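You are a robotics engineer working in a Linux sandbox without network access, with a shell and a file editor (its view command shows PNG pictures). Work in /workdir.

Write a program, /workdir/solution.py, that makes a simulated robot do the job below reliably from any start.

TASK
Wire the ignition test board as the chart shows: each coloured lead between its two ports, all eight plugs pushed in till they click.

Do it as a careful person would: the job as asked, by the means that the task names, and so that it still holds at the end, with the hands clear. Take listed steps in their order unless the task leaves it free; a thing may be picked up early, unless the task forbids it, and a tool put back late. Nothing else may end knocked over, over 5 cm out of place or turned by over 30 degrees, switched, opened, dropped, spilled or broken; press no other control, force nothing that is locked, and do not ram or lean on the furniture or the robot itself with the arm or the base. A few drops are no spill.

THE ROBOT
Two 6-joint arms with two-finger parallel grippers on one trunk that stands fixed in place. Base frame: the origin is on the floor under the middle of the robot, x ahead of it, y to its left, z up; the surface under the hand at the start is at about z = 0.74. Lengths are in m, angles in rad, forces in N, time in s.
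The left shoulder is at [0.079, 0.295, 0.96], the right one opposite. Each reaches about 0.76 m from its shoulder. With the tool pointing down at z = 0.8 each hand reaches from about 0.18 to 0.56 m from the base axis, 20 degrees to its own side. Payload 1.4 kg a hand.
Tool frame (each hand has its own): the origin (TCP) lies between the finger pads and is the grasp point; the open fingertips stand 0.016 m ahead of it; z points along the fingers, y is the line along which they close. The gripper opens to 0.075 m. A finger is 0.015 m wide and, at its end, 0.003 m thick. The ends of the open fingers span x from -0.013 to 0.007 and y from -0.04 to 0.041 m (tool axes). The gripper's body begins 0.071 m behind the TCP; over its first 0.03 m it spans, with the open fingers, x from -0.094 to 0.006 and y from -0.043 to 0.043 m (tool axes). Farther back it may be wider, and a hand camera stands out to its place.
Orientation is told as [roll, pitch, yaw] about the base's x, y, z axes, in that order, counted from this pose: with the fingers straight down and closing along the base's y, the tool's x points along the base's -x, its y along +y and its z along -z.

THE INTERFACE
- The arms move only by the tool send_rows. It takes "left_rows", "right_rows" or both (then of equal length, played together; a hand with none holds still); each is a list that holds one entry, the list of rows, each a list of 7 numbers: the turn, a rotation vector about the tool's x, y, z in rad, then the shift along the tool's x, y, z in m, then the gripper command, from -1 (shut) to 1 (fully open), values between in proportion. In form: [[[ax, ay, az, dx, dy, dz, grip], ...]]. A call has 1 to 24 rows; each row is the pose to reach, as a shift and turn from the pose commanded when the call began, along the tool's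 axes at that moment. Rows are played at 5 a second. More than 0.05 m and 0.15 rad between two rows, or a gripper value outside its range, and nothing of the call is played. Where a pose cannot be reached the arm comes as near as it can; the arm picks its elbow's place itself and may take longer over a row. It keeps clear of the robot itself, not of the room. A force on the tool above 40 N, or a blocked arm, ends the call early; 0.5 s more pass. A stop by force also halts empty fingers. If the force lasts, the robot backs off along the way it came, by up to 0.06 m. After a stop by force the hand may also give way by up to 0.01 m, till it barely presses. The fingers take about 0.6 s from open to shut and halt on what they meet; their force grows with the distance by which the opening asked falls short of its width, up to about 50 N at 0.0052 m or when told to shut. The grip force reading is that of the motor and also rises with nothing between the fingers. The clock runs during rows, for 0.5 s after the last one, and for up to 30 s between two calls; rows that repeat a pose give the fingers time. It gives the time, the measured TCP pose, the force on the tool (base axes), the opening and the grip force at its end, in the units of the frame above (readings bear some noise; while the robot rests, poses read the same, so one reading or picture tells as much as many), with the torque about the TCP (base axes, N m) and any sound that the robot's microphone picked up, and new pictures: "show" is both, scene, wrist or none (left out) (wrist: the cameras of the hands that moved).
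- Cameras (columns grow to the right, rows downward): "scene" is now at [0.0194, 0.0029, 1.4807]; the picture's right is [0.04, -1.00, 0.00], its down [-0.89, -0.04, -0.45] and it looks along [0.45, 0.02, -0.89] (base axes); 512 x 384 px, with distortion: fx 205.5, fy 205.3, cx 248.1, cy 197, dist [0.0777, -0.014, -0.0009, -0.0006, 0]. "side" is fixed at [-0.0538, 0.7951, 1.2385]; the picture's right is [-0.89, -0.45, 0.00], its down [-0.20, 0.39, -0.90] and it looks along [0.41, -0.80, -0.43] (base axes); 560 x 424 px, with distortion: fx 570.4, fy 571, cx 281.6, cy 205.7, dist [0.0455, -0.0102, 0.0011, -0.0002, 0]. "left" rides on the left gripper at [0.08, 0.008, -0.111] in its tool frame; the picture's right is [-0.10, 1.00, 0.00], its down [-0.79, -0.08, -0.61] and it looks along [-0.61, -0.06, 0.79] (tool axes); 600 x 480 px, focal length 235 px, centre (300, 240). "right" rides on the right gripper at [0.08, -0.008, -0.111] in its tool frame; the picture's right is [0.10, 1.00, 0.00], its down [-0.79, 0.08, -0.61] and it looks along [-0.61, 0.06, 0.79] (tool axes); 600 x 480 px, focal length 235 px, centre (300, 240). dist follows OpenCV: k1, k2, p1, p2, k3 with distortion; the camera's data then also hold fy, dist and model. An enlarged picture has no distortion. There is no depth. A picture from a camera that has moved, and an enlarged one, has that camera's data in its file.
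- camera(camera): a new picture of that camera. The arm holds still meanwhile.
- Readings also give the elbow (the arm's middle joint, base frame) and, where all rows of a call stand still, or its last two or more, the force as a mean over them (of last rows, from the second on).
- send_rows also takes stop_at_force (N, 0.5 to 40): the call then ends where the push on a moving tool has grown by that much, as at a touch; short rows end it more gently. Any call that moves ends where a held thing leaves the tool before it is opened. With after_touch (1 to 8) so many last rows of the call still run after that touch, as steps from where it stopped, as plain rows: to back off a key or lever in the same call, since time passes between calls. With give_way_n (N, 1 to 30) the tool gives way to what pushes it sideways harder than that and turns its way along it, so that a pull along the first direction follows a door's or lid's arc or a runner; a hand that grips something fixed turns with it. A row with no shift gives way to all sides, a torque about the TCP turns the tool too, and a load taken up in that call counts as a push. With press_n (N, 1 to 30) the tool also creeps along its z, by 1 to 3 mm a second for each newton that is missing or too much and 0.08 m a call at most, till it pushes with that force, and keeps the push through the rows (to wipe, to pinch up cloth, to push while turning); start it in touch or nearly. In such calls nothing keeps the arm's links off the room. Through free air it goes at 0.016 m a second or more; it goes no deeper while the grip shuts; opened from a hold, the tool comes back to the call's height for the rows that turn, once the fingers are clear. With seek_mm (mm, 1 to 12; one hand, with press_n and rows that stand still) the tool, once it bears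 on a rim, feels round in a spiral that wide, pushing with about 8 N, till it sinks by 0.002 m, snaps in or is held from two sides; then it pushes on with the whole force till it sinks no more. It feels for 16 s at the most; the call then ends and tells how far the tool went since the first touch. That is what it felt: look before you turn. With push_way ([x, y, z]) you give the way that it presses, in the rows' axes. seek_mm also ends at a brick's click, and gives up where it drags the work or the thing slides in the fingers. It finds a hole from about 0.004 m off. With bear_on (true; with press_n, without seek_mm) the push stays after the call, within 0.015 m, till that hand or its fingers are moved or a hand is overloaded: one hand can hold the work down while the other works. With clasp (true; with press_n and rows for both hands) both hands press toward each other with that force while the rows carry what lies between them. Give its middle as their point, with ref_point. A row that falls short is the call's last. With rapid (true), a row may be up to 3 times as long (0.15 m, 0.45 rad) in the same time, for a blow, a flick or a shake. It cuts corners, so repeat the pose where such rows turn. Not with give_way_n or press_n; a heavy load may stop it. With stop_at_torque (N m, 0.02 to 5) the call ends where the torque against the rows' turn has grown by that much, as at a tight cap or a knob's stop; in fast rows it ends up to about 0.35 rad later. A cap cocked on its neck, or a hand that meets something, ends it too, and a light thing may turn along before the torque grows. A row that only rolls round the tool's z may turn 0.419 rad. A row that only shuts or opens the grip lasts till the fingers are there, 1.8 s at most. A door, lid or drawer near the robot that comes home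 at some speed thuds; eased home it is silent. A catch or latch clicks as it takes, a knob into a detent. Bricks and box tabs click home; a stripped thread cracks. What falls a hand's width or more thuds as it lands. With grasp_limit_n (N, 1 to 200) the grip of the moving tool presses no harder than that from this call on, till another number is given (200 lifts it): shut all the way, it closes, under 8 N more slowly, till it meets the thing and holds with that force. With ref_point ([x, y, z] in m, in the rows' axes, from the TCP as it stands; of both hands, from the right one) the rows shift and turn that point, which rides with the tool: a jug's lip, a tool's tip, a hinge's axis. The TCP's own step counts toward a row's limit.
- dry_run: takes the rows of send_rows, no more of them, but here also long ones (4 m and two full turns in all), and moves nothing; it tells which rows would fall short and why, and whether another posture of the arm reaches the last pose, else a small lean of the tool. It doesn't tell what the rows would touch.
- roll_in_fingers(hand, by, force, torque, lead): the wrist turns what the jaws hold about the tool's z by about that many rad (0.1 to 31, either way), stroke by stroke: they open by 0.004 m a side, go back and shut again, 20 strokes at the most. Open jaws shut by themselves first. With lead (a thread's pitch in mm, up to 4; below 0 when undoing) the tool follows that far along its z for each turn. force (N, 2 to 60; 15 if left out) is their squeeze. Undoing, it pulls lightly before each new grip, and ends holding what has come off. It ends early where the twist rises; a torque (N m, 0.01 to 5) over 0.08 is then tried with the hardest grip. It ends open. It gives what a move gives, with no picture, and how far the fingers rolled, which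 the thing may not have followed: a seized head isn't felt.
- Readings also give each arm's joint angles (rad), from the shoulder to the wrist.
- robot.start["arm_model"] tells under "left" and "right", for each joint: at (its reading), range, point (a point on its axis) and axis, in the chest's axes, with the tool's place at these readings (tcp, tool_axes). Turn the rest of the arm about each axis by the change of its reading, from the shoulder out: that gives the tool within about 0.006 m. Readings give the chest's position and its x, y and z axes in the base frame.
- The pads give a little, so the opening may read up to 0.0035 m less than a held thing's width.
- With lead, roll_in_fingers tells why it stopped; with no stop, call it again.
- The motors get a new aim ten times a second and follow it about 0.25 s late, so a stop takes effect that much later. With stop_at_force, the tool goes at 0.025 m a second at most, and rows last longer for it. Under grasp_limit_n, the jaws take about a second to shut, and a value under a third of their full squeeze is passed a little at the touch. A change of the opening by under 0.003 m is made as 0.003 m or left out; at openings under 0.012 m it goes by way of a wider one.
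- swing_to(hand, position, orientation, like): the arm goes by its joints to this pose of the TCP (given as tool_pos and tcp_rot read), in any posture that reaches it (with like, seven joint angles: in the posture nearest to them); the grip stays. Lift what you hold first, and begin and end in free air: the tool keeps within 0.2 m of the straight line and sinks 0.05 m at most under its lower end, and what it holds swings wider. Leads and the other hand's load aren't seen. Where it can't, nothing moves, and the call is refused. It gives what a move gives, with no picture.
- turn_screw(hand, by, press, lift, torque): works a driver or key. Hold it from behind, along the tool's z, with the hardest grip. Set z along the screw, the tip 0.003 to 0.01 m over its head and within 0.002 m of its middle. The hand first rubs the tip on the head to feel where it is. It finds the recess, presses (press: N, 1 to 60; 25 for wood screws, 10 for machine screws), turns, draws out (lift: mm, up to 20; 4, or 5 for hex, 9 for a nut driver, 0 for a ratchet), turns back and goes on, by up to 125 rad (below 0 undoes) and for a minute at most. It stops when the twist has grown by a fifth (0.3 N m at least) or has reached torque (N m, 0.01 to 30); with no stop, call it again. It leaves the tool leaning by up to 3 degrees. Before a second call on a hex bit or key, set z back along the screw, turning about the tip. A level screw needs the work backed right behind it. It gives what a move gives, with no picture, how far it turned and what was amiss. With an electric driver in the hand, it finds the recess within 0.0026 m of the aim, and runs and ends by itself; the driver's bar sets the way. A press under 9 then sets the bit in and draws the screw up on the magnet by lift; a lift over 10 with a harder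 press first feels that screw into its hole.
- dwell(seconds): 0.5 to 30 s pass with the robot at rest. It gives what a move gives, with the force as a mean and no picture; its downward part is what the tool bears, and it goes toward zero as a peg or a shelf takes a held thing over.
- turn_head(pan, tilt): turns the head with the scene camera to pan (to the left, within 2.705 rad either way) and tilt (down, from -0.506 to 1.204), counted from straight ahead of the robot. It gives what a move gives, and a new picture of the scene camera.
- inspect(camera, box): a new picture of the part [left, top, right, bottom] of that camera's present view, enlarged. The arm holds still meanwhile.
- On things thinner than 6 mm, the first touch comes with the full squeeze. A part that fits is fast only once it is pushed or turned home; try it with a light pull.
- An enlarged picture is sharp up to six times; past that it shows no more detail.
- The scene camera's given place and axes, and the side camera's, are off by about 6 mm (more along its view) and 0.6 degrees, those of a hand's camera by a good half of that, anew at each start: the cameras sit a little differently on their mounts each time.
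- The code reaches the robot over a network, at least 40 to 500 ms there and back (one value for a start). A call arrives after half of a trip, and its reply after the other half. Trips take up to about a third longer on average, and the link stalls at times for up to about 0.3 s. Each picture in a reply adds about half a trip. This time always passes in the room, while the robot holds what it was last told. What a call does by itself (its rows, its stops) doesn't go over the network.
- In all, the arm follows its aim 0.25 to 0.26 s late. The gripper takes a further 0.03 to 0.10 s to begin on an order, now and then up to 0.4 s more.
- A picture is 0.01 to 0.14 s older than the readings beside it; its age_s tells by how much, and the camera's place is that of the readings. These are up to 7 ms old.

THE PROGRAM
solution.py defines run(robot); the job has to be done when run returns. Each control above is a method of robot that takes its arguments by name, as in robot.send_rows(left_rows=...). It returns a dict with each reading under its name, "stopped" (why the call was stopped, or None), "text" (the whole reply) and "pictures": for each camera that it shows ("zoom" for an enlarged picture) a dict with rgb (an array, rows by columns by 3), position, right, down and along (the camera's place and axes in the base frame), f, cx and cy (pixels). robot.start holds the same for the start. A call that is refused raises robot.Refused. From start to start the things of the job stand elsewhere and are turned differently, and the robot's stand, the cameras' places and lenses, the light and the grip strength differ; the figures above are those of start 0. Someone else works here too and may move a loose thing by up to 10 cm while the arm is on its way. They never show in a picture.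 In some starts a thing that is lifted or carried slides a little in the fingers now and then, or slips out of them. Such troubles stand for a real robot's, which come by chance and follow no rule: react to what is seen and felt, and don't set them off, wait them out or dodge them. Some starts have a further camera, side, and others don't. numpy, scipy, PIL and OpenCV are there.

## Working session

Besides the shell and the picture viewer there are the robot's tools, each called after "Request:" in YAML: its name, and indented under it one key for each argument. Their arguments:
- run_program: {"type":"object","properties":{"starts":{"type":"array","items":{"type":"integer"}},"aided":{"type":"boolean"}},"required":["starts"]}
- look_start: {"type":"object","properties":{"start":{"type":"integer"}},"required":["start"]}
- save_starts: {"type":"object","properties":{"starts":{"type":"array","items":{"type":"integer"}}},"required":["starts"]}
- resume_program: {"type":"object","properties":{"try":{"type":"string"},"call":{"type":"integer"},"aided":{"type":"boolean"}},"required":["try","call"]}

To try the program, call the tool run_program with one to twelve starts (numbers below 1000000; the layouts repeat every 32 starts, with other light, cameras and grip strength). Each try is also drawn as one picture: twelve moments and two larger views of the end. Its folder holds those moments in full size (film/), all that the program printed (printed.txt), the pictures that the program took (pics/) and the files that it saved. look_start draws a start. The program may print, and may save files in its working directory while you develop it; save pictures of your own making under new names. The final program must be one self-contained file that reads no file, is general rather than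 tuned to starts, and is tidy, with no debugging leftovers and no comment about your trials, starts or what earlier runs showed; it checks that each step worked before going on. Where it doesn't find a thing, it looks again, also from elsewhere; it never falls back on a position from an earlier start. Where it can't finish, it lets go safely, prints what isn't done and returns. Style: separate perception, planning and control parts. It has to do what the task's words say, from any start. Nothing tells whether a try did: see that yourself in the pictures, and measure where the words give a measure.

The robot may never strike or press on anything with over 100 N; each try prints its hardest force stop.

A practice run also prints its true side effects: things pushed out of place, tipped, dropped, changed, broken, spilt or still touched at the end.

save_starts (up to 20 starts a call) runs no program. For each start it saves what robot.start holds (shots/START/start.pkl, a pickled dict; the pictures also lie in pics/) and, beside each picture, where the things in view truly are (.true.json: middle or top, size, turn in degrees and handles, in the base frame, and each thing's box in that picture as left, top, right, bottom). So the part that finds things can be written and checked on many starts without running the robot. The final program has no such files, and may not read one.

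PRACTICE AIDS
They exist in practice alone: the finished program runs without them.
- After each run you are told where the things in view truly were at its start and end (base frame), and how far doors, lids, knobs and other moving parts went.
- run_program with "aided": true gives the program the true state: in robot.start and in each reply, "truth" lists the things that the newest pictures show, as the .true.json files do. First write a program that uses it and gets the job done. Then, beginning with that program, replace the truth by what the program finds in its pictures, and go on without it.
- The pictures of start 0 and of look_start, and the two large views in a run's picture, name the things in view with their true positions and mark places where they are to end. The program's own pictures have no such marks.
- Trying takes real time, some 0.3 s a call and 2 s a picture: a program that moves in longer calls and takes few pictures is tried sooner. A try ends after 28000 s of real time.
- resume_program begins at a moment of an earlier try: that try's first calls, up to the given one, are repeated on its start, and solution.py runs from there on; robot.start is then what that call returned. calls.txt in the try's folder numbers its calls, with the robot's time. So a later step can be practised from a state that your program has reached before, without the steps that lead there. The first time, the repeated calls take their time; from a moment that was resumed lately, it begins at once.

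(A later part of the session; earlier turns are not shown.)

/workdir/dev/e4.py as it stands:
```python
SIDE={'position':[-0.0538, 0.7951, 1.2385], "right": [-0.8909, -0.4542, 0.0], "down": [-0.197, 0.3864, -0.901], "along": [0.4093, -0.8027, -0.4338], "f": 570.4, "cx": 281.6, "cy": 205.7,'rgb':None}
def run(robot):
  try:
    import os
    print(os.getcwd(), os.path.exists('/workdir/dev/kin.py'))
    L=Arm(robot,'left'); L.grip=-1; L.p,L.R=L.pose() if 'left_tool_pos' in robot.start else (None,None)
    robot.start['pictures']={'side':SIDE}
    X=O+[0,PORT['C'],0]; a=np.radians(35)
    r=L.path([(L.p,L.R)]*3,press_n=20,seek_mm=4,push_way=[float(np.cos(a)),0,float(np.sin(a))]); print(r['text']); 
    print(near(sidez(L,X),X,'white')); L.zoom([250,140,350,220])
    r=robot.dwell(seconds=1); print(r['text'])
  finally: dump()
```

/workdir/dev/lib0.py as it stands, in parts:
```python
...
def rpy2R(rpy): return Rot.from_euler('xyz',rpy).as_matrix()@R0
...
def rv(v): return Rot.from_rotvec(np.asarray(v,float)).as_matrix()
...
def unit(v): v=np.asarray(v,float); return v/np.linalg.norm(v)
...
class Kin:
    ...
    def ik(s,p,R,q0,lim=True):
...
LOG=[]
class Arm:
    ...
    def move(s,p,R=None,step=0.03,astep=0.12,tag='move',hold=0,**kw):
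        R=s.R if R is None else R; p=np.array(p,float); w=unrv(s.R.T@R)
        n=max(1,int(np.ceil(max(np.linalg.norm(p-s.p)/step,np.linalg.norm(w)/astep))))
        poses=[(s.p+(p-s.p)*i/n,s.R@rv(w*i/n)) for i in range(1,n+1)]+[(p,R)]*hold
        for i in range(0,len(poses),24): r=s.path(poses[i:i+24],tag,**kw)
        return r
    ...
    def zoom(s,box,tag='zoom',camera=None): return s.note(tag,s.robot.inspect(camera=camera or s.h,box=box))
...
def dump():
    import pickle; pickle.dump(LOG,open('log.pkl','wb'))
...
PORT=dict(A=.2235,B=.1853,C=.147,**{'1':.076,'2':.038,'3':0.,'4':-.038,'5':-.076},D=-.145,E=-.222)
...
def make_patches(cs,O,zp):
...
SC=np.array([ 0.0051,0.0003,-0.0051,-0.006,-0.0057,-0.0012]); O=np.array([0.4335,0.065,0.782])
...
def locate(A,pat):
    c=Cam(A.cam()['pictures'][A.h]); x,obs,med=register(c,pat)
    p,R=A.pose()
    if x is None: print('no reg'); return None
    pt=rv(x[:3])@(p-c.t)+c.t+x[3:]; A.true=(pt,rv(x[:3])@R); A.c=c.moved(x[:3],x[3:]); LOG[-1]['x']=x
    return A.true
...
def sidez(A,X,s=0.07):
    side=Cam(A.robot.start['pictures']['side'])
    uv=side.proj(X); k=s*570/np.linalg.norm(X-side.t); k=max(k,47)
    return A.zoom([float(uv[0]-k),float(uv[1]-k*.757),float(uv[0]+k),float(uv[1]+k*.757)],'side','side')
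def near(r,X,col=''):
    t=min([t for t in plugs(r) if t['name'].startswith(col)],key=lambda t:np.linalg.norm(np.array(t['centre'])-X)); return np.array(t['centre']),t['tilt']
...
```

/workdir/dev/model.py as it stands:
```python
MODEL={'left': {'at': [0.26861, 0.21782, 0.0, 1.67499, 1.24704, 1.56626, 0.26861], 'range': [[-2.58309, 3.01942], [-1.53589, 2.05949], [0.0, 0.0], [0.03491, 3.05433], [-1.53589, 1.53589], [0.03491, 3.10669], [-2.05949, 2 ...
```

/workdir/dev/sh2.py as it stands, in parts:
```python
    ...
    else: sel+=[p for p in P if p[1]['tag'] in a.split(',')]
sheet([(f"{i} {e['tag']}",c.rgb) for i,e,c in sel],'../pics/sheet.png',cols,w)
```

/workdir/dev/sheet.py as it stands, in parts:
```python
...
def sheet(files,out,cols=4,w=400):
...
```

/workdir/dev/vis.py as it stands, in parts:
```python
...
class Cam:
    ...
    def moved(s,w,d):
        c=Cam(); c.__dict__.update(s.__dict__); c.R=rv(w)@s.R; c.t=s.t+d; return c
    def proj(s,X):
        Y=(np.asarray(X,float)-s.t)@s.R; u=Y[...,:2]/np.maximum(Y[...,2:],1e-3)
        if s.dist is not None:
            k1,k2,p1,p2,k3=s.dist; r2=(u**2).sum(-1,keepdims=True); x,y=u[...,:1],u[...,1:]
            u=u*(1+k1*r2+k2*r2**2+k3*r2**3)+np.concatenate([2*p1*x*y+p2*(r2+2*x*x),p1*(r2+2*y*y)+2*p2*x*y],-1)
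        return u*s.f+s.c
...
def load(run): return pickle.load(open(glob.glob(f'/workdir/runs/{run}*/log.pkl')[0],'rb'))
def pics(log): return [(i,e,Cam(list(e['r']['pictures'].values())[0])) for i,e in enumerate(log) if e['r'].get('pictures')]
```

```bash
cd /workdir/dev; cat > t6.py <<'EOF'
import sys
from vis import *
from model import MODEL
np.set_printoptions(precision=1,suppress=True,linewidth=220,formatter={'float':'{:6.1f}'.format})
K={h:Kin(MODEL[h],np.array([0,0,0.96])) for h in MODEL}
q0={}
for e in load(sys.argv[1]):
    if e['tag'] in('move','swing','grip','scene','head','cam','zoom','side'): continue
    h=e['h']; r=e['read']; q=np.array(r[h+'_joint angles'])[J]
    qp,_=K[h].ik(np.array(r[h+'_tool_pos']),rpy2R(r[h+'_tcp_rot']),q)
    qc,err=K[h].ik(e['p'],e['R'],q); q0.setdefault(h,qc)
    print(h[0],e['tag'].ljust(6),'c%6.1f'%((qc-q0[h])[0]*1e3),'q',(qp-q0[h])*1e3,'e',(qp-qc)*1e3,'dp',(np.array(r[h+'_tool_pos'])-e['p'])*1e3)
EOF
python3 t6.py 009
```

```text
l tri    c   0.0 q [   2.0  -10.9    0.3    5.3    1.9   -3.3] e [   2.0  -10.9    0.3    5.3    1.9   -3.3] dp [   0.0   -0.3    2.8]
l tri    c   3.0 q [   5.1   -1.5    5.2   -2.3    5.6   -1.3] e [   2.1   -4.5    2.2   -5.3    2.6   -4.3] dp [   0.6   -0.3    1.7]
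l tri    c   6.0 q [   2.1    2.4    6.9    2.2    5.4    3.9] e [  -3.9   -3.5    0.9   -3.8   -0.6   -2.1] dp [   1.0    1.3    1.6]
l tri    c   9.0 q [   7.9    6.3   10.5    6.7    6.8    7.3] e [  -1.0   -2.7    1.5   -2.2   -2.2   -1.7] dp [   0.1    0.1    0.8]
l tri    c  12.0 q [   9.8    6.4   13.1    8.2    5.9    6.7] e [  -2.2   -5.6    1.1   -3.8   -6.1   -5.3] dp [   0.9   -0.2    2.3]
l tri    c  15.0 q [  14.9   10.0   15.1   11.0   12.9   17.4] e [  -0.1   -5.0    0.1   -4.0   -2.1    2.4] dp [   1.1   -0.7    2.4]
l tri    c  18.0 q [  19.4   10.8   17.4   24.8   16.4   16.2] e [   1.4   -7.2   -0.6    6.8   -1.6   -1.8] dp [  -0.4   -0.6    1.6]
l tri    c  21.0 q [  20.6   20.9   20.0   18.8   19.5   23.2] e [  -0.4   -0.1   -1.0   -2.2   -1.5    2.2] dp [   0.7   -0.4    0.7]
l tri    c  24.0 q [  27.5   20.7   22.6   23.1   24.8   22.6] e [   3.5   -3.3   -1.4   -1.0    0.8   -1.4] dp [   0.8   -1.3    1.7]
l tri    c  21.0 q [  22.6   20.5   22.7   23.4   20.6   20.8] e [   1.6   -0.4    1.7    2.4   -0.4   -0.2] dp [  -1.2   -0.4   -0.8]
l tri    c  18.0 q [  21.6   21.3   19.4   23.9   21.6   20.3] e [   3.6    3.3    1.4    5.9    3.6    2.3] dp [  -2.2   -0.3   -2.5]
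l tri    c  15.0 q [  17.1   20.4   20.7    9.7   17.6   20.5] e [   2.1    5.4    5.7   -5.3    2.6    5.5] dp [  -1.9   -0.2   -2.8]
l tri    c  12.0 q [  17.5   15.2   19.6    7.7   20.0   19.6] e [   5.5    3.2    7.6   -4.3    8.0    7.6] dp [  -2.6   -0.5   -2.9]
l tri    c   9.0 q [  12.0   10.3   15.2   11.0    9.8    9.0] e [   3.0    1.3    6.2    2.0    0.8   -0.0] dp [  -3.0   -0.3   -2.8]
l tri    c   6.0 q [   4.2    9.0   13.1   -1.6    6.1    9.5] e [  -1.8    3.0    7.1   -7.6    0.1    3.5] dp [  -1.5    0.9   -2.1]
l tri    c   3.0 q [   6.4    8.7    6.6   -6.1   10.4    7.9] e [   3.4    5.7    3.6   -9.1    7.4    4.9] dp [  -0.3   -0.2   -1.7]
l tri    c  -0.0 q [  -1.5    7.9   -2.4    5.8   -2.8   -0.4] e [  -1.5    7.9   -2.4    5.8   -2.7   -0.5] dp [  -0.9    0.3   -2.9]
l tri    c  -3.0 q [  -1.9    3.7   -4.0    0.1    0.1    0.1] e [   1.1    6.8   -1.0    3.1    3.1    3.1] dp [  -0.8    0.1   -2.6]
l tri    c  -6.0 q [  -4.2    0.5   -7.3   -2.5    0.8   -1.2] e [   1.8    6.5   -1.3    3.5    6.8    4.8] dp [  -0.7    0.4   -2.5]
l tri    c  -9.0 q [  -7.4   -0.9   -8.7   -9.4   -5.3   -9.6] e [   1.6    8.1    0.3   -0.4    3.7   -0.6] dp [  -0.8    0.2   -3.0]
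l tri    c -12.0 q [ -10.4   -4.9  -11.3  -14.5   -8.1   -9.0] e [   1.6    7.1    0.7   -2.5    3.9    3.0] dp [  -0.5    0.0   -2.4]
l tri    c -15.0 q [ -14.1   -6.2  -16.7  -13.6  -14.4  -18.3] e [   0.9    8.8   -1.7    1.4    0.6   -3.3] dp [  -0.4   -0.0   -2.8]
l tri    c -18.0 q [ -15.8  -10.4  -16.7  -17.4  -15.0  -16.9] e [   2.2    7.6    1.3    0.6    3.0    1.1] dp [  -1.3   -0.1   -3.3]
l tri    c -21.0 q [ -18.0  -17.8  -25.4  -10.5  -15.2  -18.7] e [   3.0    3.2   -4.4   10.5    5.8    2.3] dp [  -0.5   -0.2   -1.6]
l tri    c -24.0 q [ -18.3  -19.1  -26.5  -17.3  -15.6  -20.0] e [   5.7    4.9   -2.5    6.7    8.4    4.0] dp [  -0.8   -0.8   -2.2]
l tri    c -21.0 q [ -21.4  -17.5  -23.5  -23.4  -19.9  -19.7] e [  -0.4    3.5   -2.5   -2.4    1.1    1.3] dp [   1.0    0.1    0.0]
l tri    c -18.0 q [ -19.3  -17.7  -21.0  -22.0  -16.7  -19.3] e [  -1.3    0.3   -3.0   -4.0    1.3   -1.3] dp [   1.8    0.5    1.7]
l tri    c -15.0 q [ -19.8  -15.5  -17.4  -17.0  -21.6  -19.2] e [  -4.8   -0.5   -2.4   -2.0   -6.6   -4.2] dp [   1.4    0.7    1.5]
l tri    c -12.0 q [ -19.0  -16.3  -14.5  -10.0  -21.8  -17.6] e [  -7.0   -4.3   -2.5    2.0   -9.8   -5.6] dp [   1.1    1.1    2.1]
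l tri    c  -9.0 q [ -15.8  -11.1   -9.1  -13.8  -17.7  -15.9] e [  -6.8   -2.1   -0.1   -4.8   -8.7   -6.9] dp [   1.3    1.2    1.7]
l tri    c  -6.0 q [ -15.6   -8.0   -7.1   -4.7  -18.0  -11.8] e [  -9.6   -2.0   -1.1    1.4  -12.0   -5.8] dp [   0.7    1.8    1.0]
l tri    c  -3.0 q [ -10.4   -7.0   -3.6   -7.4  -14.4   -9.1] e [  -7.4   -4.0   -0.6   -4.4  -11.4   -6.1] dp [   1.6    0.8    2.5]
l tri    c  -0.0 q [  -1.1   -5.6   -3.1    6.6    0.2   -4.3] e [  -1.1   -5.6   -3.1    6.6    0.2   -4.3] dp [   0.7    0.5    1.9]
l step   c  30.0 q [  26.5   30.9   25.3   27.1   25.0   26.4] e [  -3.5    0.9   -4.7   -2.9   -5.0   -3.6] dp [   2.3    0.0    1.6]
l wait   c  30.0 q [  27.7   32.5   24.7   28.2   24.3   26.5] e [  -2.2    2.6   -5.4   -1.8   -5.6   -3.5] dp [   2.0   -0.5    1.1]
l step   c   0.0 q [   2.9   13.4    6.4   -8.1    4.1    4.4] e [   2.9   13.4    6.4   -8.1    4.1    4.4] dp [  -2.4   -0.1   -5.5]
l wait   c   0.0 q [   4.2   14.0    5.2   -7.6    5.2    5.2] e [   4.2   14.0    5.2   -7.6    5.2    5.2] dp [  -2.2   -0.5   -5.4]
l step   c -30.0 q [ -27.1  -17.2  -33.2  -28.8  -25.7  -22.6] e [   2.9   12.8   -3.2    1.2    4.3    7.4] dp [  -0.2   -0.7   -3.8]
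l wait   c -30.0 q [ -26.8  -16.4  -33.5  -29.4  -25.4  -22.4] e [   3.2   13.6   -3.5    0.6    4.6    7.6] dp [  -0.1   -0.8   -3.9]
l step   c  -0.0 q [  -0.5    8.9   -4.5  -13.6   -0.2   -2.0] e [  -0.5    8.9   -4.5  -13.6   -0.2   -2.0] dp [   3.1   -0.4    0.7]
l wait   c  -0.0 q [  -1.6    8.6   -4.2  -13.3   -2.8   -3.8] e [  -1.6    8.6   -4.2  -13.3   -2.8   -3.8] dp [   3.0   -0.3    0.7]
l step   c  10.0 q [   7.1   12.4    6.3    1.9    6.3    5.9] e [  -2.9    2.4   -3.7   -8.1   -3.7   -4.1] dp [   2.6    0.1    1.8]
l wait   c  10.0 q [   7.5   13.6    6.1    2.8    8.7    5.9] e [  -2.5    3.6   -3.9   -7.2   -1.3   -4.1] dp [   2.5    0.4    1.3]
l step   c  -0.0 q [  -1.9   12.1    4.6   -4.3   -3.2   -0.2] e [  -1.9   12.1    4.6   -4.3   -3.2   -0.2] dp [  -2.1    0.6   -5.0]
l wait   c  -0.0 q [  -1.9   12.5    4.8   -4.9   -3.2   -0.2] e [  -1.9   12.5    4.8   -4.9   -3.2   -0.2] dp [  -2.1    0.6   -5.1]
l step   c -10.0 q [ -10.9   -3.4   -6.1  -14.1   -9.4  -12.0] e [  -0.9    6.6    3.9   -4.1    0.6   -2.0] dp [  -1.1    0.8   -3.0]
l wait   c -10.0 q [ -10.7   -3.8   -5.9  -16.0   -8.4  -11.5] e [  -0.7    6.2    4.1   -6.0    1.6   -1.5] dp [  -0.8    0.8   -2.6]
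l step   c  -0.0 q [  -4.2    0.9   -4.8   -7.9   -4.9   -6.0] e [  -4.2    0.9   -4.8   -7.9   -4.9   -6.0] dp [   3.2    0.4    2.7]
l wait   c  -0.0 q [  -5.0    1.1   -5.0   -7.8   -5.6   -6.5] e [  -5.0    1.1   -5.0   -7.8   -5.6   -6.5] dp [   3.3    0.6    2.7]
```

```bash
cd /workdir/dev; cat > t7.py <<'EOF'
from vis import *
log=load('006'); C={i:c for i,e,c in pics(log)}
outs=[]
for i,j,cen,d in [(19,20,[0.312,0.241],[0,1]),(39,41,[0.311,0.242],[-0.05,1]),(43,44,[0.311,0.242],[-0.05,1]),(19,20,[0.285,0.215],[0.04,1])]:
    x=log[i]['x']; c=C[j].moved(x[:3],x[3:])
    d=unit(np.r_[d,0]); n=np.cross(d,[0,0,1]); res=0.00005
    s=np.arange(-0.035,0.028,res); t=np.arange(-0.009,0.009,res)
    G=np.r_[cen,0.748]+s[None,:,None]*d+t[:,None,None]*n
    uv=(c.proj(G)-0.5).astype(np.float32); o=cv2.remap(c.rgb,uv[...,0],uv[...,1],cv2.INTER_CUBIC).copy()
    for k in range(-35,28):
        u=int((k*1e-3+0.035)/res); cv2.line(o,(u,0),(u,12 if k%5==0 else 5),(255,255,255),1)
        if k%5==0: cv2.putText(o,str(k),(u-8,26),0,0.4,(255,255,255),1)
    for k in range(-8,9):
        v=int((k*1e-3+0.009)/res)
        for u in range(0,o.shape[1],100): cv2.line(o,(u,v),(u+4,v),(255,0,255),1)
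    outs.append(o); print(c.t)
cv2.imwrite('../pics/sheet.png',np.vstack(outs)[...,::-1])
EOF
python3 t7.py
```

```text
[0.29337555 0.20469933 0.92340088]
[0.29327035 0.20454771 0.90063628]
[0.29134533 0.20616764 0.9486686 ]
[0.29337555 0.20469933 0.92340088]
```

View /workdir/pics/sheet.png

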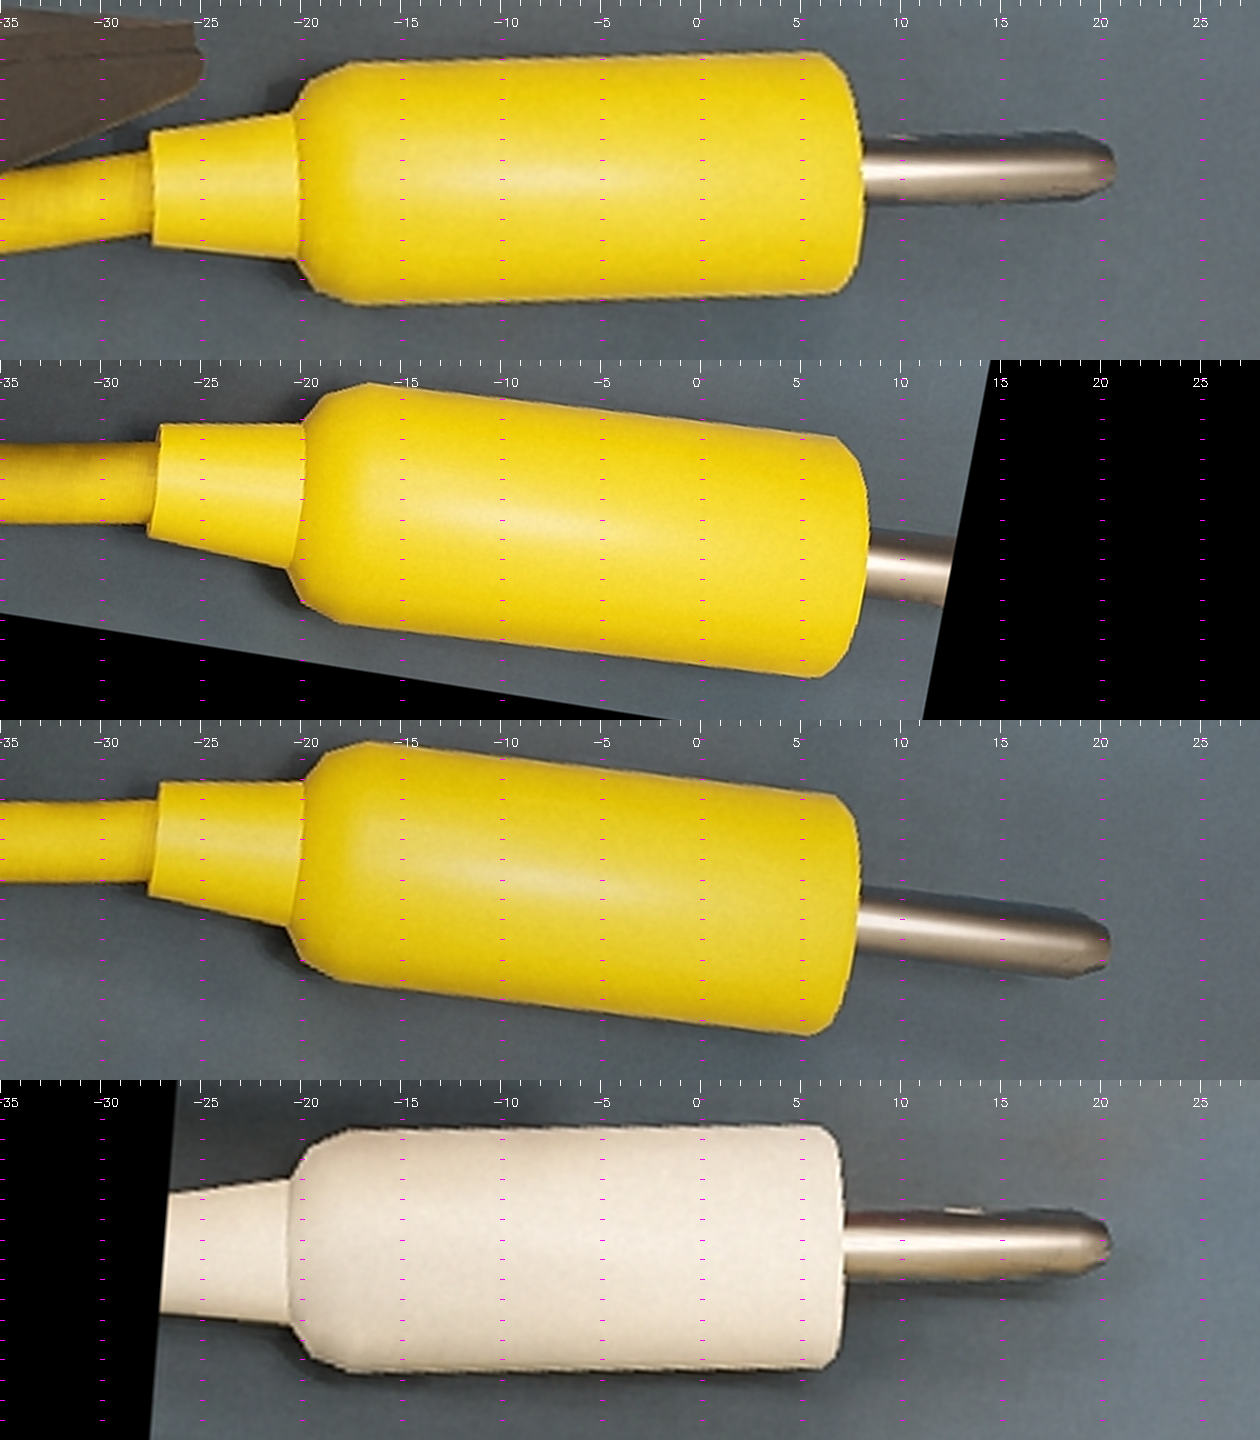

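```bash
cd /workdir/dev; cat > plug0.py <<'EOF'
from vis import *
PARTS=[np.array(p)*1e-3 for p in ([(0,1.75),(12,1.75),(13.4,1.15),(14,.4)],[(-26.8,3.7),(-25.8,5.1),(-23.7,6),(-.8,6),(0,5.3)],[(-34,2.9),(-26.8,3.7)])]
def basis(d):
    u=unit(np.cross(d,[0.3,0.5,0.8] if abs(d@unit([0.3,0.5,0.8]))<0.9 else [1,0,0])); return u,np.cross(d,u)
def outline(c,f,d,step=0.0007):
    u,v=basis(d); an=np.linspace(0,2*np.pi,72,endpoint=False); ring=np.cos(an)[:,None]*u+np.sin(an)[:,None]*v
    hulls=[];out=[]
    for part in PARTS:
        X=(f+part[:,0,None,None]*d+part[:,1,None,None]*ring).reshape(-1,3); uv=c.proj(X).astype(np.float32)
        idx=cv2.convexHull(uv,clockwise=False,returnPoints=False)[:,0]; hulls.append((X[idx],uv[idx]))
    px=step*c.f[0]/((f-c.t)@c.R[:,2])
    for k,(X,uv) in enumerate(hulls):
        X=np.vstack([X,X[:1]]); uv=np.vstack([uv,uv[:1]]); L=np.r_[0,np.cumsum(np.linalg.norm(np.diff(uv,axis=0),axis=1))]
        t=np.arange(0,L[-1],max(px,1.0)); at=lambda A,t: np.stack([np.interp(t%L[-1],L,a) for a in A.T],-1)
        P=at(X,t); q=at(uv,t); T=at(uv,t+0.3*px)-at(uv,t-0.3*px); N=np.c_[T[:,1],-T[:,0]]; N/=np.linalg.norm(N,axis=1,keepdims=True)+1e-9
        ok=np.ones(len(t),bool)
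        for j,(_,h) in enumerate(hulls):
            if j!=k and not(k==1 and j==0 and (f-c.t)@d>0): ok&=np.array([cv2.pointPolygonTest(h,(float(a),float(b)),True)<-0.5*px for a,b in q])
        out.append((P[ok],N[ok],np.full(ok.sum(),k)))
    return [np.concatenate(a) for a in zip(*out)]
def fit_plug(views,f,d,prior,rads=(2.0,1.2,0.7,0.4,0.3),smin=-1):
    """views: cameras; prior: (f0,d0,Wf(3x3),Wd(3x3)) sqrt information"""
    f0,d0,Wf,Wd=prior; ims=[cv2.GaussianBlur(c.rgb.astype(np.float32),(0,0),0.8) for c in views]
    for rad in rads:
        data=[]
        for c,im in zip(views,ims):
            P,N,k=outline(c,f,d); keep=(P-f)@d>smin; P,N,k=P[keep],N[keep],k[keep]
            mm=1e-3*c.f[0]/((f-c.t)@c.R[:,2]); r=max(rad*mm,2.); t=np.arange(-r-1,r+1.01,0.5)
            q=c.proj(P); S=(q[:,None]+t[None,:,None]*N[:,None]-0.5).astype(np.float32)
            I=cv2.remap(im,S[...,0],S[...,1],cv2.INTER_LINEAR,borderMode=cv2.BORDER_REPLICATE)
            G=np.linalg.norm(I[:,2:]-I[:,:-2],axis=-1); t=t[1:-1]
            W=G*np.exp(-0.5*(t/r)**2); W[:,1:-1]*=(G[:,1:-1]>=G[:,2:])&(G[:,1:-1]>=G[:,:-2]); W[:,[0,-1]]=0
            j=np.clip(W.argmax(1),1,len(t)-2); i=np.arange(len(j)); a,b,e=G[i,j-1],G[i,j],G[i,j+1]
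            off=t[j]+0.5*np.clip(0.5*(a-e)/np.minimum(a-2*b+e,-1e-6),-1,1)
            w=np.clip((b-3)/12,0,1)*(W[i,j]>0)*np.where(k==0,0.5,1)*((q>3)&(q<np.array(im.shape[1::-1])-3)).all(1)
            data.append((c,P-f,N,q+off[:,None]*N,w,mm))
        u,v=basis(d); x=np.zeros(5)
        def pose(x):
            R=rv(x[3]*u+x[4]*v); return f+x[:3],R
        def errs(x):
            ff,R=pose(x); return np.concatenate([((c.proj(ff+P@R.T)-E)*N).sum(1)/mm for c,P,N,E,w,mm in data])
        w0=np.concatenate([a[4] for a in data]); fl=np.concatenate([np.full(len(a[4]),0.08+0.3/a[5]) for a in data])
        def pri(x):
            ff,R=pose(x); return np.r_[Wf@(ff-f0),Wd@(R@d-d0)]
        for it in range(6):
            e=errs(x); sg=np.maximum(rad/2/1.5**it,fl); w=w0/(1+(e/sg)**2)/(2*sg)
            r0=np.r_[e*w,pri(x)]; Jm=np.stack([(np.r_[errs(x+h)*w,pri(x+h)]-r0)/1e-6 for h in np.eye(5)*1e-6],1)
            x=x-np.linalg.solve(Jm.T@Jm,Jm.T@r0)
        e=errs(x); f,R=pose(x); d=unit(R@d)
    good=(np.abs(e)<2*fl)&(w0>0.2)
    return f,d,good.mean(),np.linalg.inv(Jm.T@Jm)
def draw(c,f,d,im=None):
    im=c.rgb.copy() if im is None else im; P,N,k=outline(c,f,d)
    for q in c.proj(P): cv2.circle(im,tuple(np.round((q-0.5)*16).astype(int)),12,(255,0,255),-1,cv2.LINE_AA,4)
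    return im
def in_tool(c,p,R):
    t=Cam(); t.__dict__.update(c.__dict__); t.t=R.T@(c.t-p); t.R=R.T@c.R; return t
if __name__=='__main__':
    from sheet import sheet
    np.set_printoptions(precision=2,suppress=True,linewidth=200); out=[]
    for run,ids in [('006',[41,44,48]),('007',[30,53])]:
        log=load(run); C={i:c for i,e,c in pics(log)}
        for i in ids:
            r=log[i]['read']; c=in_tool(C[i],np.array(r['left_tool_pos']),rpy2R(r['left_tcp_rot']))
            a=np.radians(35); d0=np.array([np.cos(a),0,np.sin(a)]); f0=np.array([0.001,0.002,0.015])+0.012*d0
            if run=='007': f0=f0+0.002*d0
            f,d,g,cov=fit_plug([c],f0,d0,(f0,d0,np.eye(3)/0.01,np.eye(3)/0.3),rads=(3,2,1.2,.7,.4,.3),smin=-0.004)
            print(run,i,c.t*1e3,'f',f*1e3,'tip',(f+0.014*d)*1e3,'a',np.degrees(np.arctan2(d[2],d[0])),np.degrees(d[1]),g,np.sqrt(np.diag(cov))*1e3)
            out.append((f'{run} {i}',draw(c,f,d)))
    sheet(out,'../pics/sheet.png',3,560)
EOF
python3 plug0.py
```

```text
006 41 [  80.47    8.43 -111.25] f [ 6.2   1.76 20.51] tip [17.79  0.74 28.3 ] a 33.88263370906918 -4.188383993191125 0.2857142857142857 [  3.82   0.5    7.27  49.42 104.94]
006 44 [  80.2     8.23 -111.57] f [10.84  1.63 21.87] tip [22.3   1.69 29.91] a 35.00793724661535 0.2398758913114793 0.14925373134328357 [ 10.     0.62  10.   213.35 230.71]
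006 48 [  79.75    7.58 -110.22] f [10.05  2.65 23.75] tip [21.63  3.37 31.59] a 34.07623035231792 2.937990979650759 0.4626865671641791 [ 1.41  0.17  2.98 59.22 74.78]
007 30 [  79.39    8.18 -110.46] f [10.15  3.64 27.22] tip [21.44  3.67 35.49] a 36.227717922947335 0.10337231939916702 0.9411764705882353 [ 0.75  0.07  1.66 25.43 28.17]
007 53 [  79.15    7.61 -110.39] f [10.01  3.37 27.49] tip [21.41  3.33 35.61] a 35.464731047512004 -0.159576965132757 0.9402985074626866 [ 0.8   0.08  1.76 28.79 31.77]
```

View /workdir/pics/sheet.png

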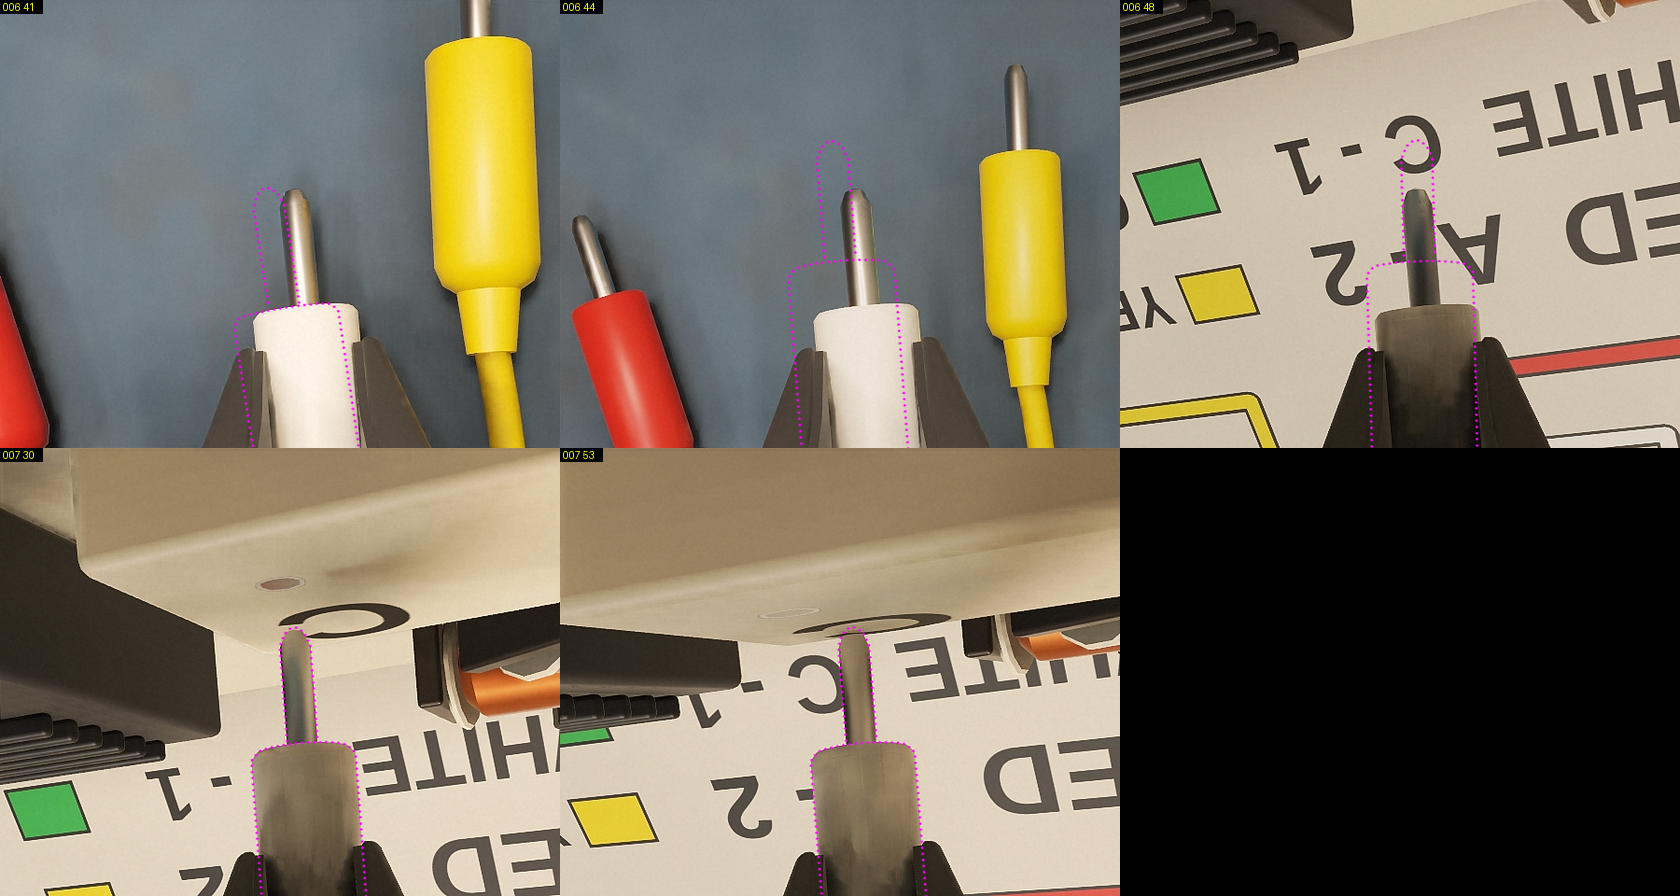

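```bash
cd /workdir/dev; python3 - <<'EOF'
p=open('plug0.py').read().split("if __name__")[0].replace('from vis import *','')
open('lib1.py','w').write(open('lib0.py').read()+p+'''
SIDE={'position':[-0.0538, 0.7951, 1.2385], "right": [-0.8909, -0.4542, 0.0], "down": [-0.197, 0.3864, -0.901], "along": [0.4093, -0.8027, -0.4338], "f": 570.4, "cx": 281.6, "cy": 205.7,'rgb':None}
def resume(robot,run,call):
    import pickle,glob
    log=pickle.load(open(glob.glob(f'/workdir/runs/{run}*/log.pkl')[0],'rb'))[:call]
    LOG.extend(log); robot.start['pictures']={'side':SIDE}; arms={}
    for h in ['left','right']:
        e=[e for e in log if e['h']==h][-1]; A=Arm(robot,h); A.p,A.R,A.grip,A.r=e['p'],e['R'],e['grip'],e['read']; arms[h]=A
    cs=[Cam(log[i]['r']['pictures']['zoom']).moved(SC[:3],SC[3:]) for i in (3,4)]
    return arms['left'],arms['right'],make_patches(cs,O,-0.026)
def inhand(A,f0=None,d0=None):
    c=Cam(A.zoom([250,140,350,220])['pictures']['zoom']); R=c.R.copy(); t=c.t.copy()
    c.R=np.eye(3); c.t=np.zeros(3)
    if f0 is None:
        p,Rt=A.pose(); a=np.radians(35); f0=R.T@(p+Rt@np.array([10.1,3.5,27.3])*1e-3-t) if False else R.T@(p+Rt@np.array([.0101,.0035,.0273])-t); d0=R.T@Rt@np.array([np.cos(a),0,np.sin(a)])
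    f,d,g,cov=fit_plug([c],f0,d0,(f0,d0,np.eye(3)/0.01,np.eye(3)/0.3),smin=-0.004)
    A.f,A.d=f,d; print('inhand',np.round(f*1e3,2),np.round(d,3),round(g,2))
def tipW(A,pat):
    locate(A,pat); return A.c.t+A.c.R@(A.f+0.014*A.d),A.c.R@A.d
''')
EOF
cat > e6.py <<'EOF'
def run(robot):
  try:
    np.set_printoptions(precision=2,suppress=True,linewidth=200)
    L,Rr,pat=resume(robot,'007',32); X=O+[0,PORT['C'],0]
    inhand(L)
    def rep(tag):
        t,d=tipW(L,pat); print(tag,'tip',(t-X)*1e3,'tilt',np.degrees(d[:2]),'F',L.r['left_ft_force'],[l for l in L.r['text'].split('\n') if not l.startswith(('left_','right_','chest','head','t:','left joints'))]); return t
    t=rep('start')
    for h in [4,3,2,1,1,0,-1,-2,-3,-4,-5,-6]:
        e=X+[-0.0003,0,h*1e-3]-t
        e[2]=max(e[2],-0.002)
        if h<0: e[:2]*=0.5
        L.move(L.p+e); t=rep(h)
    inhand(L,L.f,L.d); print(near(sidez(L,X),X,'white'))
  finally: dump()
EOF
cat lib1.py e6.py > ../solution.py
```

```text
(no output)
```

Request:
resume_program:
  try: "007_start0"
  call: 32
  aided: true

```text
start 0: the program crashed; ended at 40 s after 2 calls; force stops 0; side effects: ig white lead a is still touched; ig white lead is still touched; picture: runs/010_start0/film.png
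truly, at the start (base frame, m): red lead middle [0.265, 0.031, 0.742]; red bullet plug middle [0.245, 0.229, 0.746], turned 7.0 degrees; red bullet plug middle [0.285, -0.167, 0.746], turned -174.0 degrees; white lead middle [0.289, 0.057, 0.743]; white bullet plug middle [0.285, 0.215, 0.746], turned 178.0 degrees; white bullet plug middle [0.311, -0.1, 0.746], turned 13.0 degrees; yellow lead middle [0.316, 0.042, 0.742]; yellow bullet plug middle [0.312, 0.241, 0.746], turned 155.0 degrees; yellow bullet plug middle [0.321, -0.156, 0.746], turned 179.0 degrees; green lead middle [0.344, 0.08, 0.742]; green bullet plug middle [0.347, 0.239, 0.746], turned 0.0 degrees; green bullet plug middle [0.341, -0.079, 0.746], turned 13.0 degrees; countershaft middle [0.45, 0.395, 0.795], turned 90.0 degrees; case dowel middle [0.34, 0.4, 0.754], turned 90.0 degrees; thrust washer middle [0.282, 0.4, 0.748], turned 90.0 degrees; shift drum middle [0.4, 0.445, 0.791], turned 90.0 degrees
truly, at the end (base frame, m): red lead middle [0.265, 0.031, 0.742]; red bullet plug middle [0.245, 0.229, 0.746], turned 7.0 degrees; red bullet plug middle [0.285, -0.167, 0.746], turned -174.0 degrees; white lead middle [0.396, 0.128, 0.83]; white bullet plug middle [0.432, 0.213, 0.806], turned -177.0 degrees; white bullet plug middle [0.317, 0.021, 0.752], turned -41.0 degrees; yellow lead middle [0.315, 0.043, 0.742]; yellow bullet plug middle [0.312, 0.242, 0.746], turned 177.0 degrees; yellow bullet plug middle [0.321, -0.156, 0.746], turned 164.0 degrees; green lead middle [0.344, 0.08, 0.742]; green bullet plug middle [0.347, 0.239, 0.746], turned 0.0 degrees; green bullet plug middle [0.341, -0.079, 0.746], turned 135.0 degrees; countershaft middle [0.45, 0.395, 0.795], turned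 90.0 degrees; case dowel middle [0.34, 0.4, 0.754], turned 90.0 degrees; shift drum middle [0.4, 0.445, 0.791], turned 90.0 degrees; thrust washer middle [0.282, 0.4, 0.748], turned 90.0 degrees
inhand [  2.63 -29.62 151.52] [-0.08 -1.   -0.03] 0.94
Traceback (most recent call last):
  File "solution.py", line 302, in run
    t=rep('start')
  File "solution.py", line 301, in rep
    t,d=tipW(L,pat); print(tag,'tip',(t-X)*1e3,'tilt',np.degrees(d[:2]),'F',L.r['left_ft_force'],[l for l in L.r['text'].split('\n') if not l.startswith(('left_','right_','chest','head','t:','left joints'))]); return t
                                                                                                             ~~~^^^^^^^^
KeyError: 'text'
```

```bash
cd /workdir/dev; sed -i "s/L.r\['text'\]/L.r.get('text','')/" e6.py; cat lib1.py e6.py > ../solution.py
```

```text
(no output)
```

Request:
resume_program:
  try: "007_start0"
  call: 32
  aided: true

```text
start 0: the program ran to its end; ended at 64 s after 28 calls; force stops 0; side effects: ig white lead a is still touched; ig white lead is still touched; picture: runs/011_start0/film.png
truly, at the start (base frame, m): red lead middle [0.265, 0.031, 0.742]; red bullet plug middle [0.245, 0.229, 0.746], turned 7.0 degrees; red bullet plug middle [0.285, -0.167, 0.746], turned -174.0 degrees; white lead middle [0.289, 0.057, 0.743]; white bullet plug middle [0.285, 0.215, 0.746], turned 178.0 degrees; white bullet plug middle [0.311, -0.1, 0.746], turned 13.0 degrees; yellow lead middle [0.316, 0.042, 0.742]; yellow bullet plug middle [0.312, 0.241, 0.746], turned 155.0 degrees; yellow bullet plug middle [0.321, -0.156, 0.746], turned 179.0 degrees; green lead middle [0.344, 0.08, 0.742]; green bullet plug middle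 [0.347, 0.239, 0.746], turned 0.0 degrees; green bullet plug middle [0.341, -0.079, 0.746], turned 13.0 degrees; countershaft middle [0.45, 0.395, 0.795], turned 90.0 degrees; case dowel middle [0.34, 0.4, 0.754], turned 90.0 degrees; thrust washer middle [0.282, 0.4, 0.748], turned 90.0 degrees; shift drum middle [0.4, 0.445, 0.791], turned 90.0 degrees
truly, at the end (base frame, m): red lead middle [0.265, 0.031, 0.742]; red bullet plug middle [0.245, 0.229, 0.746], turned 7.0 degrees; red bullet plug middle [0.285, -0.167, 0.746], turned -174.0 degrees; white lead middle [0.396, 0.128, 0.827]; white bullet plug middle [0.433, 0.212, 0.796], turned -177.0 degrees; white bullet plug middle [0.317, 0.021, 0.752], turned -41.0 degrees; yellow lead middle [0.315, 0.043, 0.742]; yellow bullet plug middle [0.312, 0.242, 0.746], turned 177.0 degrees; yellow bullet plug middle [0.321, -0.156, 0.746], turned 164.0 degrees; green lead middle [0.344, 0.08, 0.742]; green bullet plug middle [0.347, 0.239, 0.746], turned 0.0 degrees; green bullet plug middle [0.341, -0.079, 0.746], turned 135.0 degrees; countershaft middle [0.45, 0.395, 0.795], turned 90.0 degrees; case dowel middle [0.34, 0.4, 0.754], turned 90.0 degrees; shift drum middle [0.4, 0.445, 0.791], turned 90.0 degrees; thrust washer middle [0.282, 0.4, 0.748], turned 90.0 degrees
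inhand [  2.63 -29.61 151.5 ] [-0.07 -1.   -0.03] 0.94
start tip [-1.35  2.04  5.89] tilt [ 0.86 -0.18] F [0.6, 1.2, -0.6] ['']
4 tip [ 1.51 -0.22  7.83] tilt [ 1.46 -0.32] F [0.8, -0.3, 1.3] []
3 tip [ 1.11 -0.17  6.85] tilt [ 1.73 -0.38] F [-0.1, 0.2, 0.3] []
2 tip [ 0.66 -0.13  4.52] tilt [ 1.61 -0.38] F [0.4, 0.5, -0.1] []
1 tip [-0.19 -0.02  3.1 ] tilt [ 1.71 -0.4 ] F [-0.4, 0.1, 0.9] []
1 tip [ 0.08 -0.07  1.34] tilt [ 1.77 -0.41] F [0.6, -0.3, 1.3] []
0 tip [-0.03 -0.1   0.38] tilt [ 1.81 -0.45] F [0.0, 1.1, 0.4] []
-1 tip [-0.49  0.09 -1.7 ] tilt [ 1.68 -0.44] F [-0.5, 0.2, 0.7] []
-2 tip [-0.57  0.09 -1.71] tilt [ 1.73 -0.45] F [-0.4, 0.0, -0.2] []
-3 tip [-0.49  0.12 -1.73] tilt [ 1.77 -0.44] F [-4.0, 2.0, 5.0] []
-4 tip [-0.4   0.17 -1.78] tilt [ 1.99 -0.47] F [-5.1, 2.5, 8.9] []
-5 tip [-0.19  0.48 -2.22] tilt [ 2.3 -0.5] F [-1.6, 1.2, 4.2] []
-6 tip [ 0.35  0.37 -3.95] tilt [ 2.54 -0.54] F [-4.9, 2.3, 6.9] []
inhand [  2.46 -29.51 150.52] [-0.08 -0.99 -0.06] 0.79
(array([0.43, 0.21, 0.8 ]), 1)
```

```bash
cd /workdir/dev; tail -2 ../runs/011_start0/calls.txt; cat > e7.py <<'EOF'
def run(robot):
  try:
    np.set_printoptions(precision=2,suppress=True,linewidth=200)
    L,Rr,pat=resume(robot,'011',60); X=O+[0,PORT['C'],0]
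    L.f=np.array([2.63,-29.61,151.5])*1e-3; L.d=unit([-0.075,-1,-0.03])
    def rep(tag):
        t,d=tipW(L,pat); q=L.q(); qc,_=L.K.ik(L.p,L.R,q)
        print(tag,'tip',(t-X)*1e3,'tilt',np.degrees(d[:2]),'F',L.r['left_ft_force'],'e',np.round((q-qc)*1e3),[l for l in L.r.get('text','').split('\n') if not l.startswith(('left_','right_','chest','head','t:','left joints'))]); return t
    for i in range(14):
        L.move(L.p-[0,0,0.002]); t=rep(i)
        if 'click' in L.r['text']: break
    inhand(L,L.f,L.d); print(near(sidez(L,X),X,'white'))
    for i in range(10):
        L.move(L.p+[0,0,0.003]); t=rep(-i)
    print(near(sidez(L,X),X,'white'))
  finally: dump()
EOF
cat lib1.py e7.py > ../solution.py
```

```text
59 62.9 s inspect
60 63.5 s inspect
```

Request:
resume_program:
  try: "011_start0"
  call: 60
  aided: true

```text
start 0: the program ran to its end; ended at 109 s after 51 calls; force stops 0; side effects: ig white lead a is still touched; picture: runs/012_start0/film.png
truly, at the start (base frame, m): red lead middle [0.265, 0.031, 0.742]; red bullet plug middle [0.245, 0.229, 0.746], turned 7.0 degrees; red bullet plug middle [0.285, -0.167, 0.746], turned -174.0 degrees; white lead middle [0.289, 0.057, 0.743]; white bullet plug middle [0.285, 0.215, 0.746], turned 178.0 degrees; white bullet plug middle [0.311, -0.1, 0.746], turned 13.0 degrees; yellow lead middle [0.316, 0.042, 0.742]; yellow bullet plug middle [0.312, 0.241, 0.746], turned 155.0 degrees; yellow bullet plug middle [0.321, -0.156, 0.746], turned 179.0 degrees; green lead middle [0.344, 0.08, 0.742]; green bullet plug middle [0.347, 0.239, 0.746], turned 0.0 degrees; green bullet plug middle [0.341, -0.079, 0.746], turned 13.0 degrees; countershaft middle [0.45, 0.395, 0.795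], turned 90.0 degrees; case dowel middle [0.34, 0.4, 0.754], turned 90.0 degrees; thrust washer middle [0.282, 0.4, 0.748], turned 90.0 degrees; shift drum middle [0.4, 0.445, 0.791], turned 90.0 degrees
truly, at the end (base frame, m): red lead middle [0.265, 0.031, 0.742]; red bullet plug middle [0.245, 0.229, 0.746], turned 7.0 degrees; red bullet plug middle [0.285, -0.167, 0.746], turned -174.0 degrees; white lead middle [0.403, 0.125, 0.818]; white bullet plug middle [0.434, 0.212, 0.792], turned -177.0 degrees; white bullet plug middle [0.312, 0.025, 0.75], turned -46.0 degrees; yellow lead middle [0.312, 0.043, 0.742]; yellow bullet plug middle [0.312, 0.242, 0.746], turned 176.0 degrees; yellow bullet plug middle [0.321, -0.155, 0.746], turned -179.0 degrees; green lead middle [0.344, 0.08, 0.742]; green bullet plug middle [0.347, 0.239, 0.746], turned 0.0 degrees; green bullet plug middle [0.341, -0.079, 0.746], turned 135.0 degrees; countershaft middle [0.45, 0.395, 0.795], turned 90.0 degrees; case dowel middle [0.34, 0.4, 0.754], turned 90.0 degrees; shift drum middle [0.4, 0.445, 0.791], turned 90.0 degrees; thrust washer middle [0.282, 0.4, 0.748], turned 90.0 degrees
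.   2.  -5.  -6.] []
1 tip [ 1.38  0.1  -7.87] tilt [ 2.43 -0.47] F [-4.3, 2.2, 6.3] e [ -5. -17.   4.  -2.  -3.  -6.] []
2 tip [ 1.56  0.01 -8.48] tilt [ 2.53 -0.48] F [-7.2, 2.8, 7.4] e [ -5. -24.   3.   4.  -3.  -6.] []
3 tip [ 2.4  -0.22 -8.97] tilt [ 2.57 -0.55] F [-7.9, 2.5, 10.6] e [ -5. -27.   3.   4.  -5.  -6.] []
4 tip [ 2.82 -0.42 -9.03] tilt [ 3.06 -0.64] F [-9.2, 3.0, 11.8] e [ -7. -32.   7.  -3.  -5.  -6.] []
5 tip [ 3.27 -0.58 -9.11] tilt [ 3.13 -0.67] F [-8.9, 2.7, 11.8] e [ -5. -40.   7.   4.  -5.  -6.] []
6 tip [ 3.93 -0.75 -9.11] tilt [ 3.77 -0.81] F [-10.4, 3.2, 13.0] e [ -5. -42.  11.  -9.  -5.  -4.] []
7 tip [ 4.88 -1.09 -9.2 ] tilt [ 4.1 -0.9] F [-13.5, 4.1, 16.5] e [ -5. -48.  13.  -9.  -5.  -4.] []
8 tip [ 5.25 -1.18 -9.33] tilt [ 4.1  -0.93] F [-17.2, 5.5, 19.4] e [ -5. -54.  15. -10.  -6.  -4.] []
9 tip [ 5.87 -1.36 -9.33] tilt [ 4.91 -1.14] F [-18.1, 5.9, 20.5] e [ -5. -52.  24. -31.  -5.  -2.] []
10 tip [ 6.47 -1.54 -9.44] tilt [ 5.03 -1.2 ] F [-20.1, 6.9, 21.3] e [ -5. -58.  24. -29.  -6.  -2.] []
11 tip [ 6.77 -1.67 -9.35] tilt [ 5.67 -1.34] F [-18.4, 6.5, 21.6] e [ -5. -62.  31. -41.  -6.  -1.] []
12 tip [ 7.27 -1.92 -9.38] tilt [ 5.97 -1.65] F [-23.9, 7.0, 23.9] e [ -7. -67.  31. -42. -12.  -1.] []
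13 tip [ 7.73 -1.99 -9.51] tilt [ 6.11 -1.7 ] F [-24.5, 7.6, 25.4] e [ -7. -73.  34. -45. -12.  -1.] []
inhand [  2.11 -28.44 146.21] [-0.1  -0.99 -0.12] 0.52
(array([0.43, 0.21, 0.79]), 7)
0 tip [ 1.2  -0.21 -9.19] tilt [ 0.71 -0.62] F [-20.3, 7.7, 20.0] e [ -7. -58.  34. -62. -12.  -1.] []
-1 tip [ 1.32 -0.25 -9.31] tilt [ 0.46 -0.65] F [-15.9, 4.8, 12.7] e [ -9. -43.  34. -74. -13.  -1.] []
-2 tip [ 0.86 -0.16 -9.13] tilt [ 0.29 -0.59] F [-12.2, 4.5, 9.4] e [ -9. -32.  29. -72. -13.  -1.] []
-3 tip [ 0.5  -0.07 -9.11] tilt [-0.13 -0.52] F [-7.5, 2.4, 4.9] e [ -9. -25.  25. -68. -13.  -1.] []
-4 tip [-0.09  0.12 -9.1 ] tilt [-0.84 -0.39] F [-5.9, 3.0, 4.4] e [ -9. -17.  20. -64. -13.  -1.] []
-5 tip [-0.58  0.3  -9.01] tilt [-1.35 -0.06] F [-4.5, 2.5, 2.1] e [ -5. -11.  14. -53.  -6.   1.] []
-6 tip [-1.28  0.56 -8.86] tilt [-1.65  0.15] F [-0.8, 0.7, -1.2] e [ -3.  -4.  12. -49.  -3.  -1.] []
-7 tip [-1.86  0.69 -8.81] tilt [-2.59  0.31] F [-0.5, 1.2, -2.2] e [ -3.   2.   0. -30.  -3.  -1.] []
-8 tip [-2.51  0.93 -8.69] tilt [-2.97  0.63] F [3.9, -0.4, -6.3] e [  0.  10.  -2. -29.   4.  -1.] []
-9 tip [-3.11  1.14 -8.35] tilt [-3.7   0.76] F [4.7, -0.5, -5.8] e [  0.  17.  -9. -18.   4.  -1.] []
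(array([0.43, 0.21, 0.79]), 4)
```

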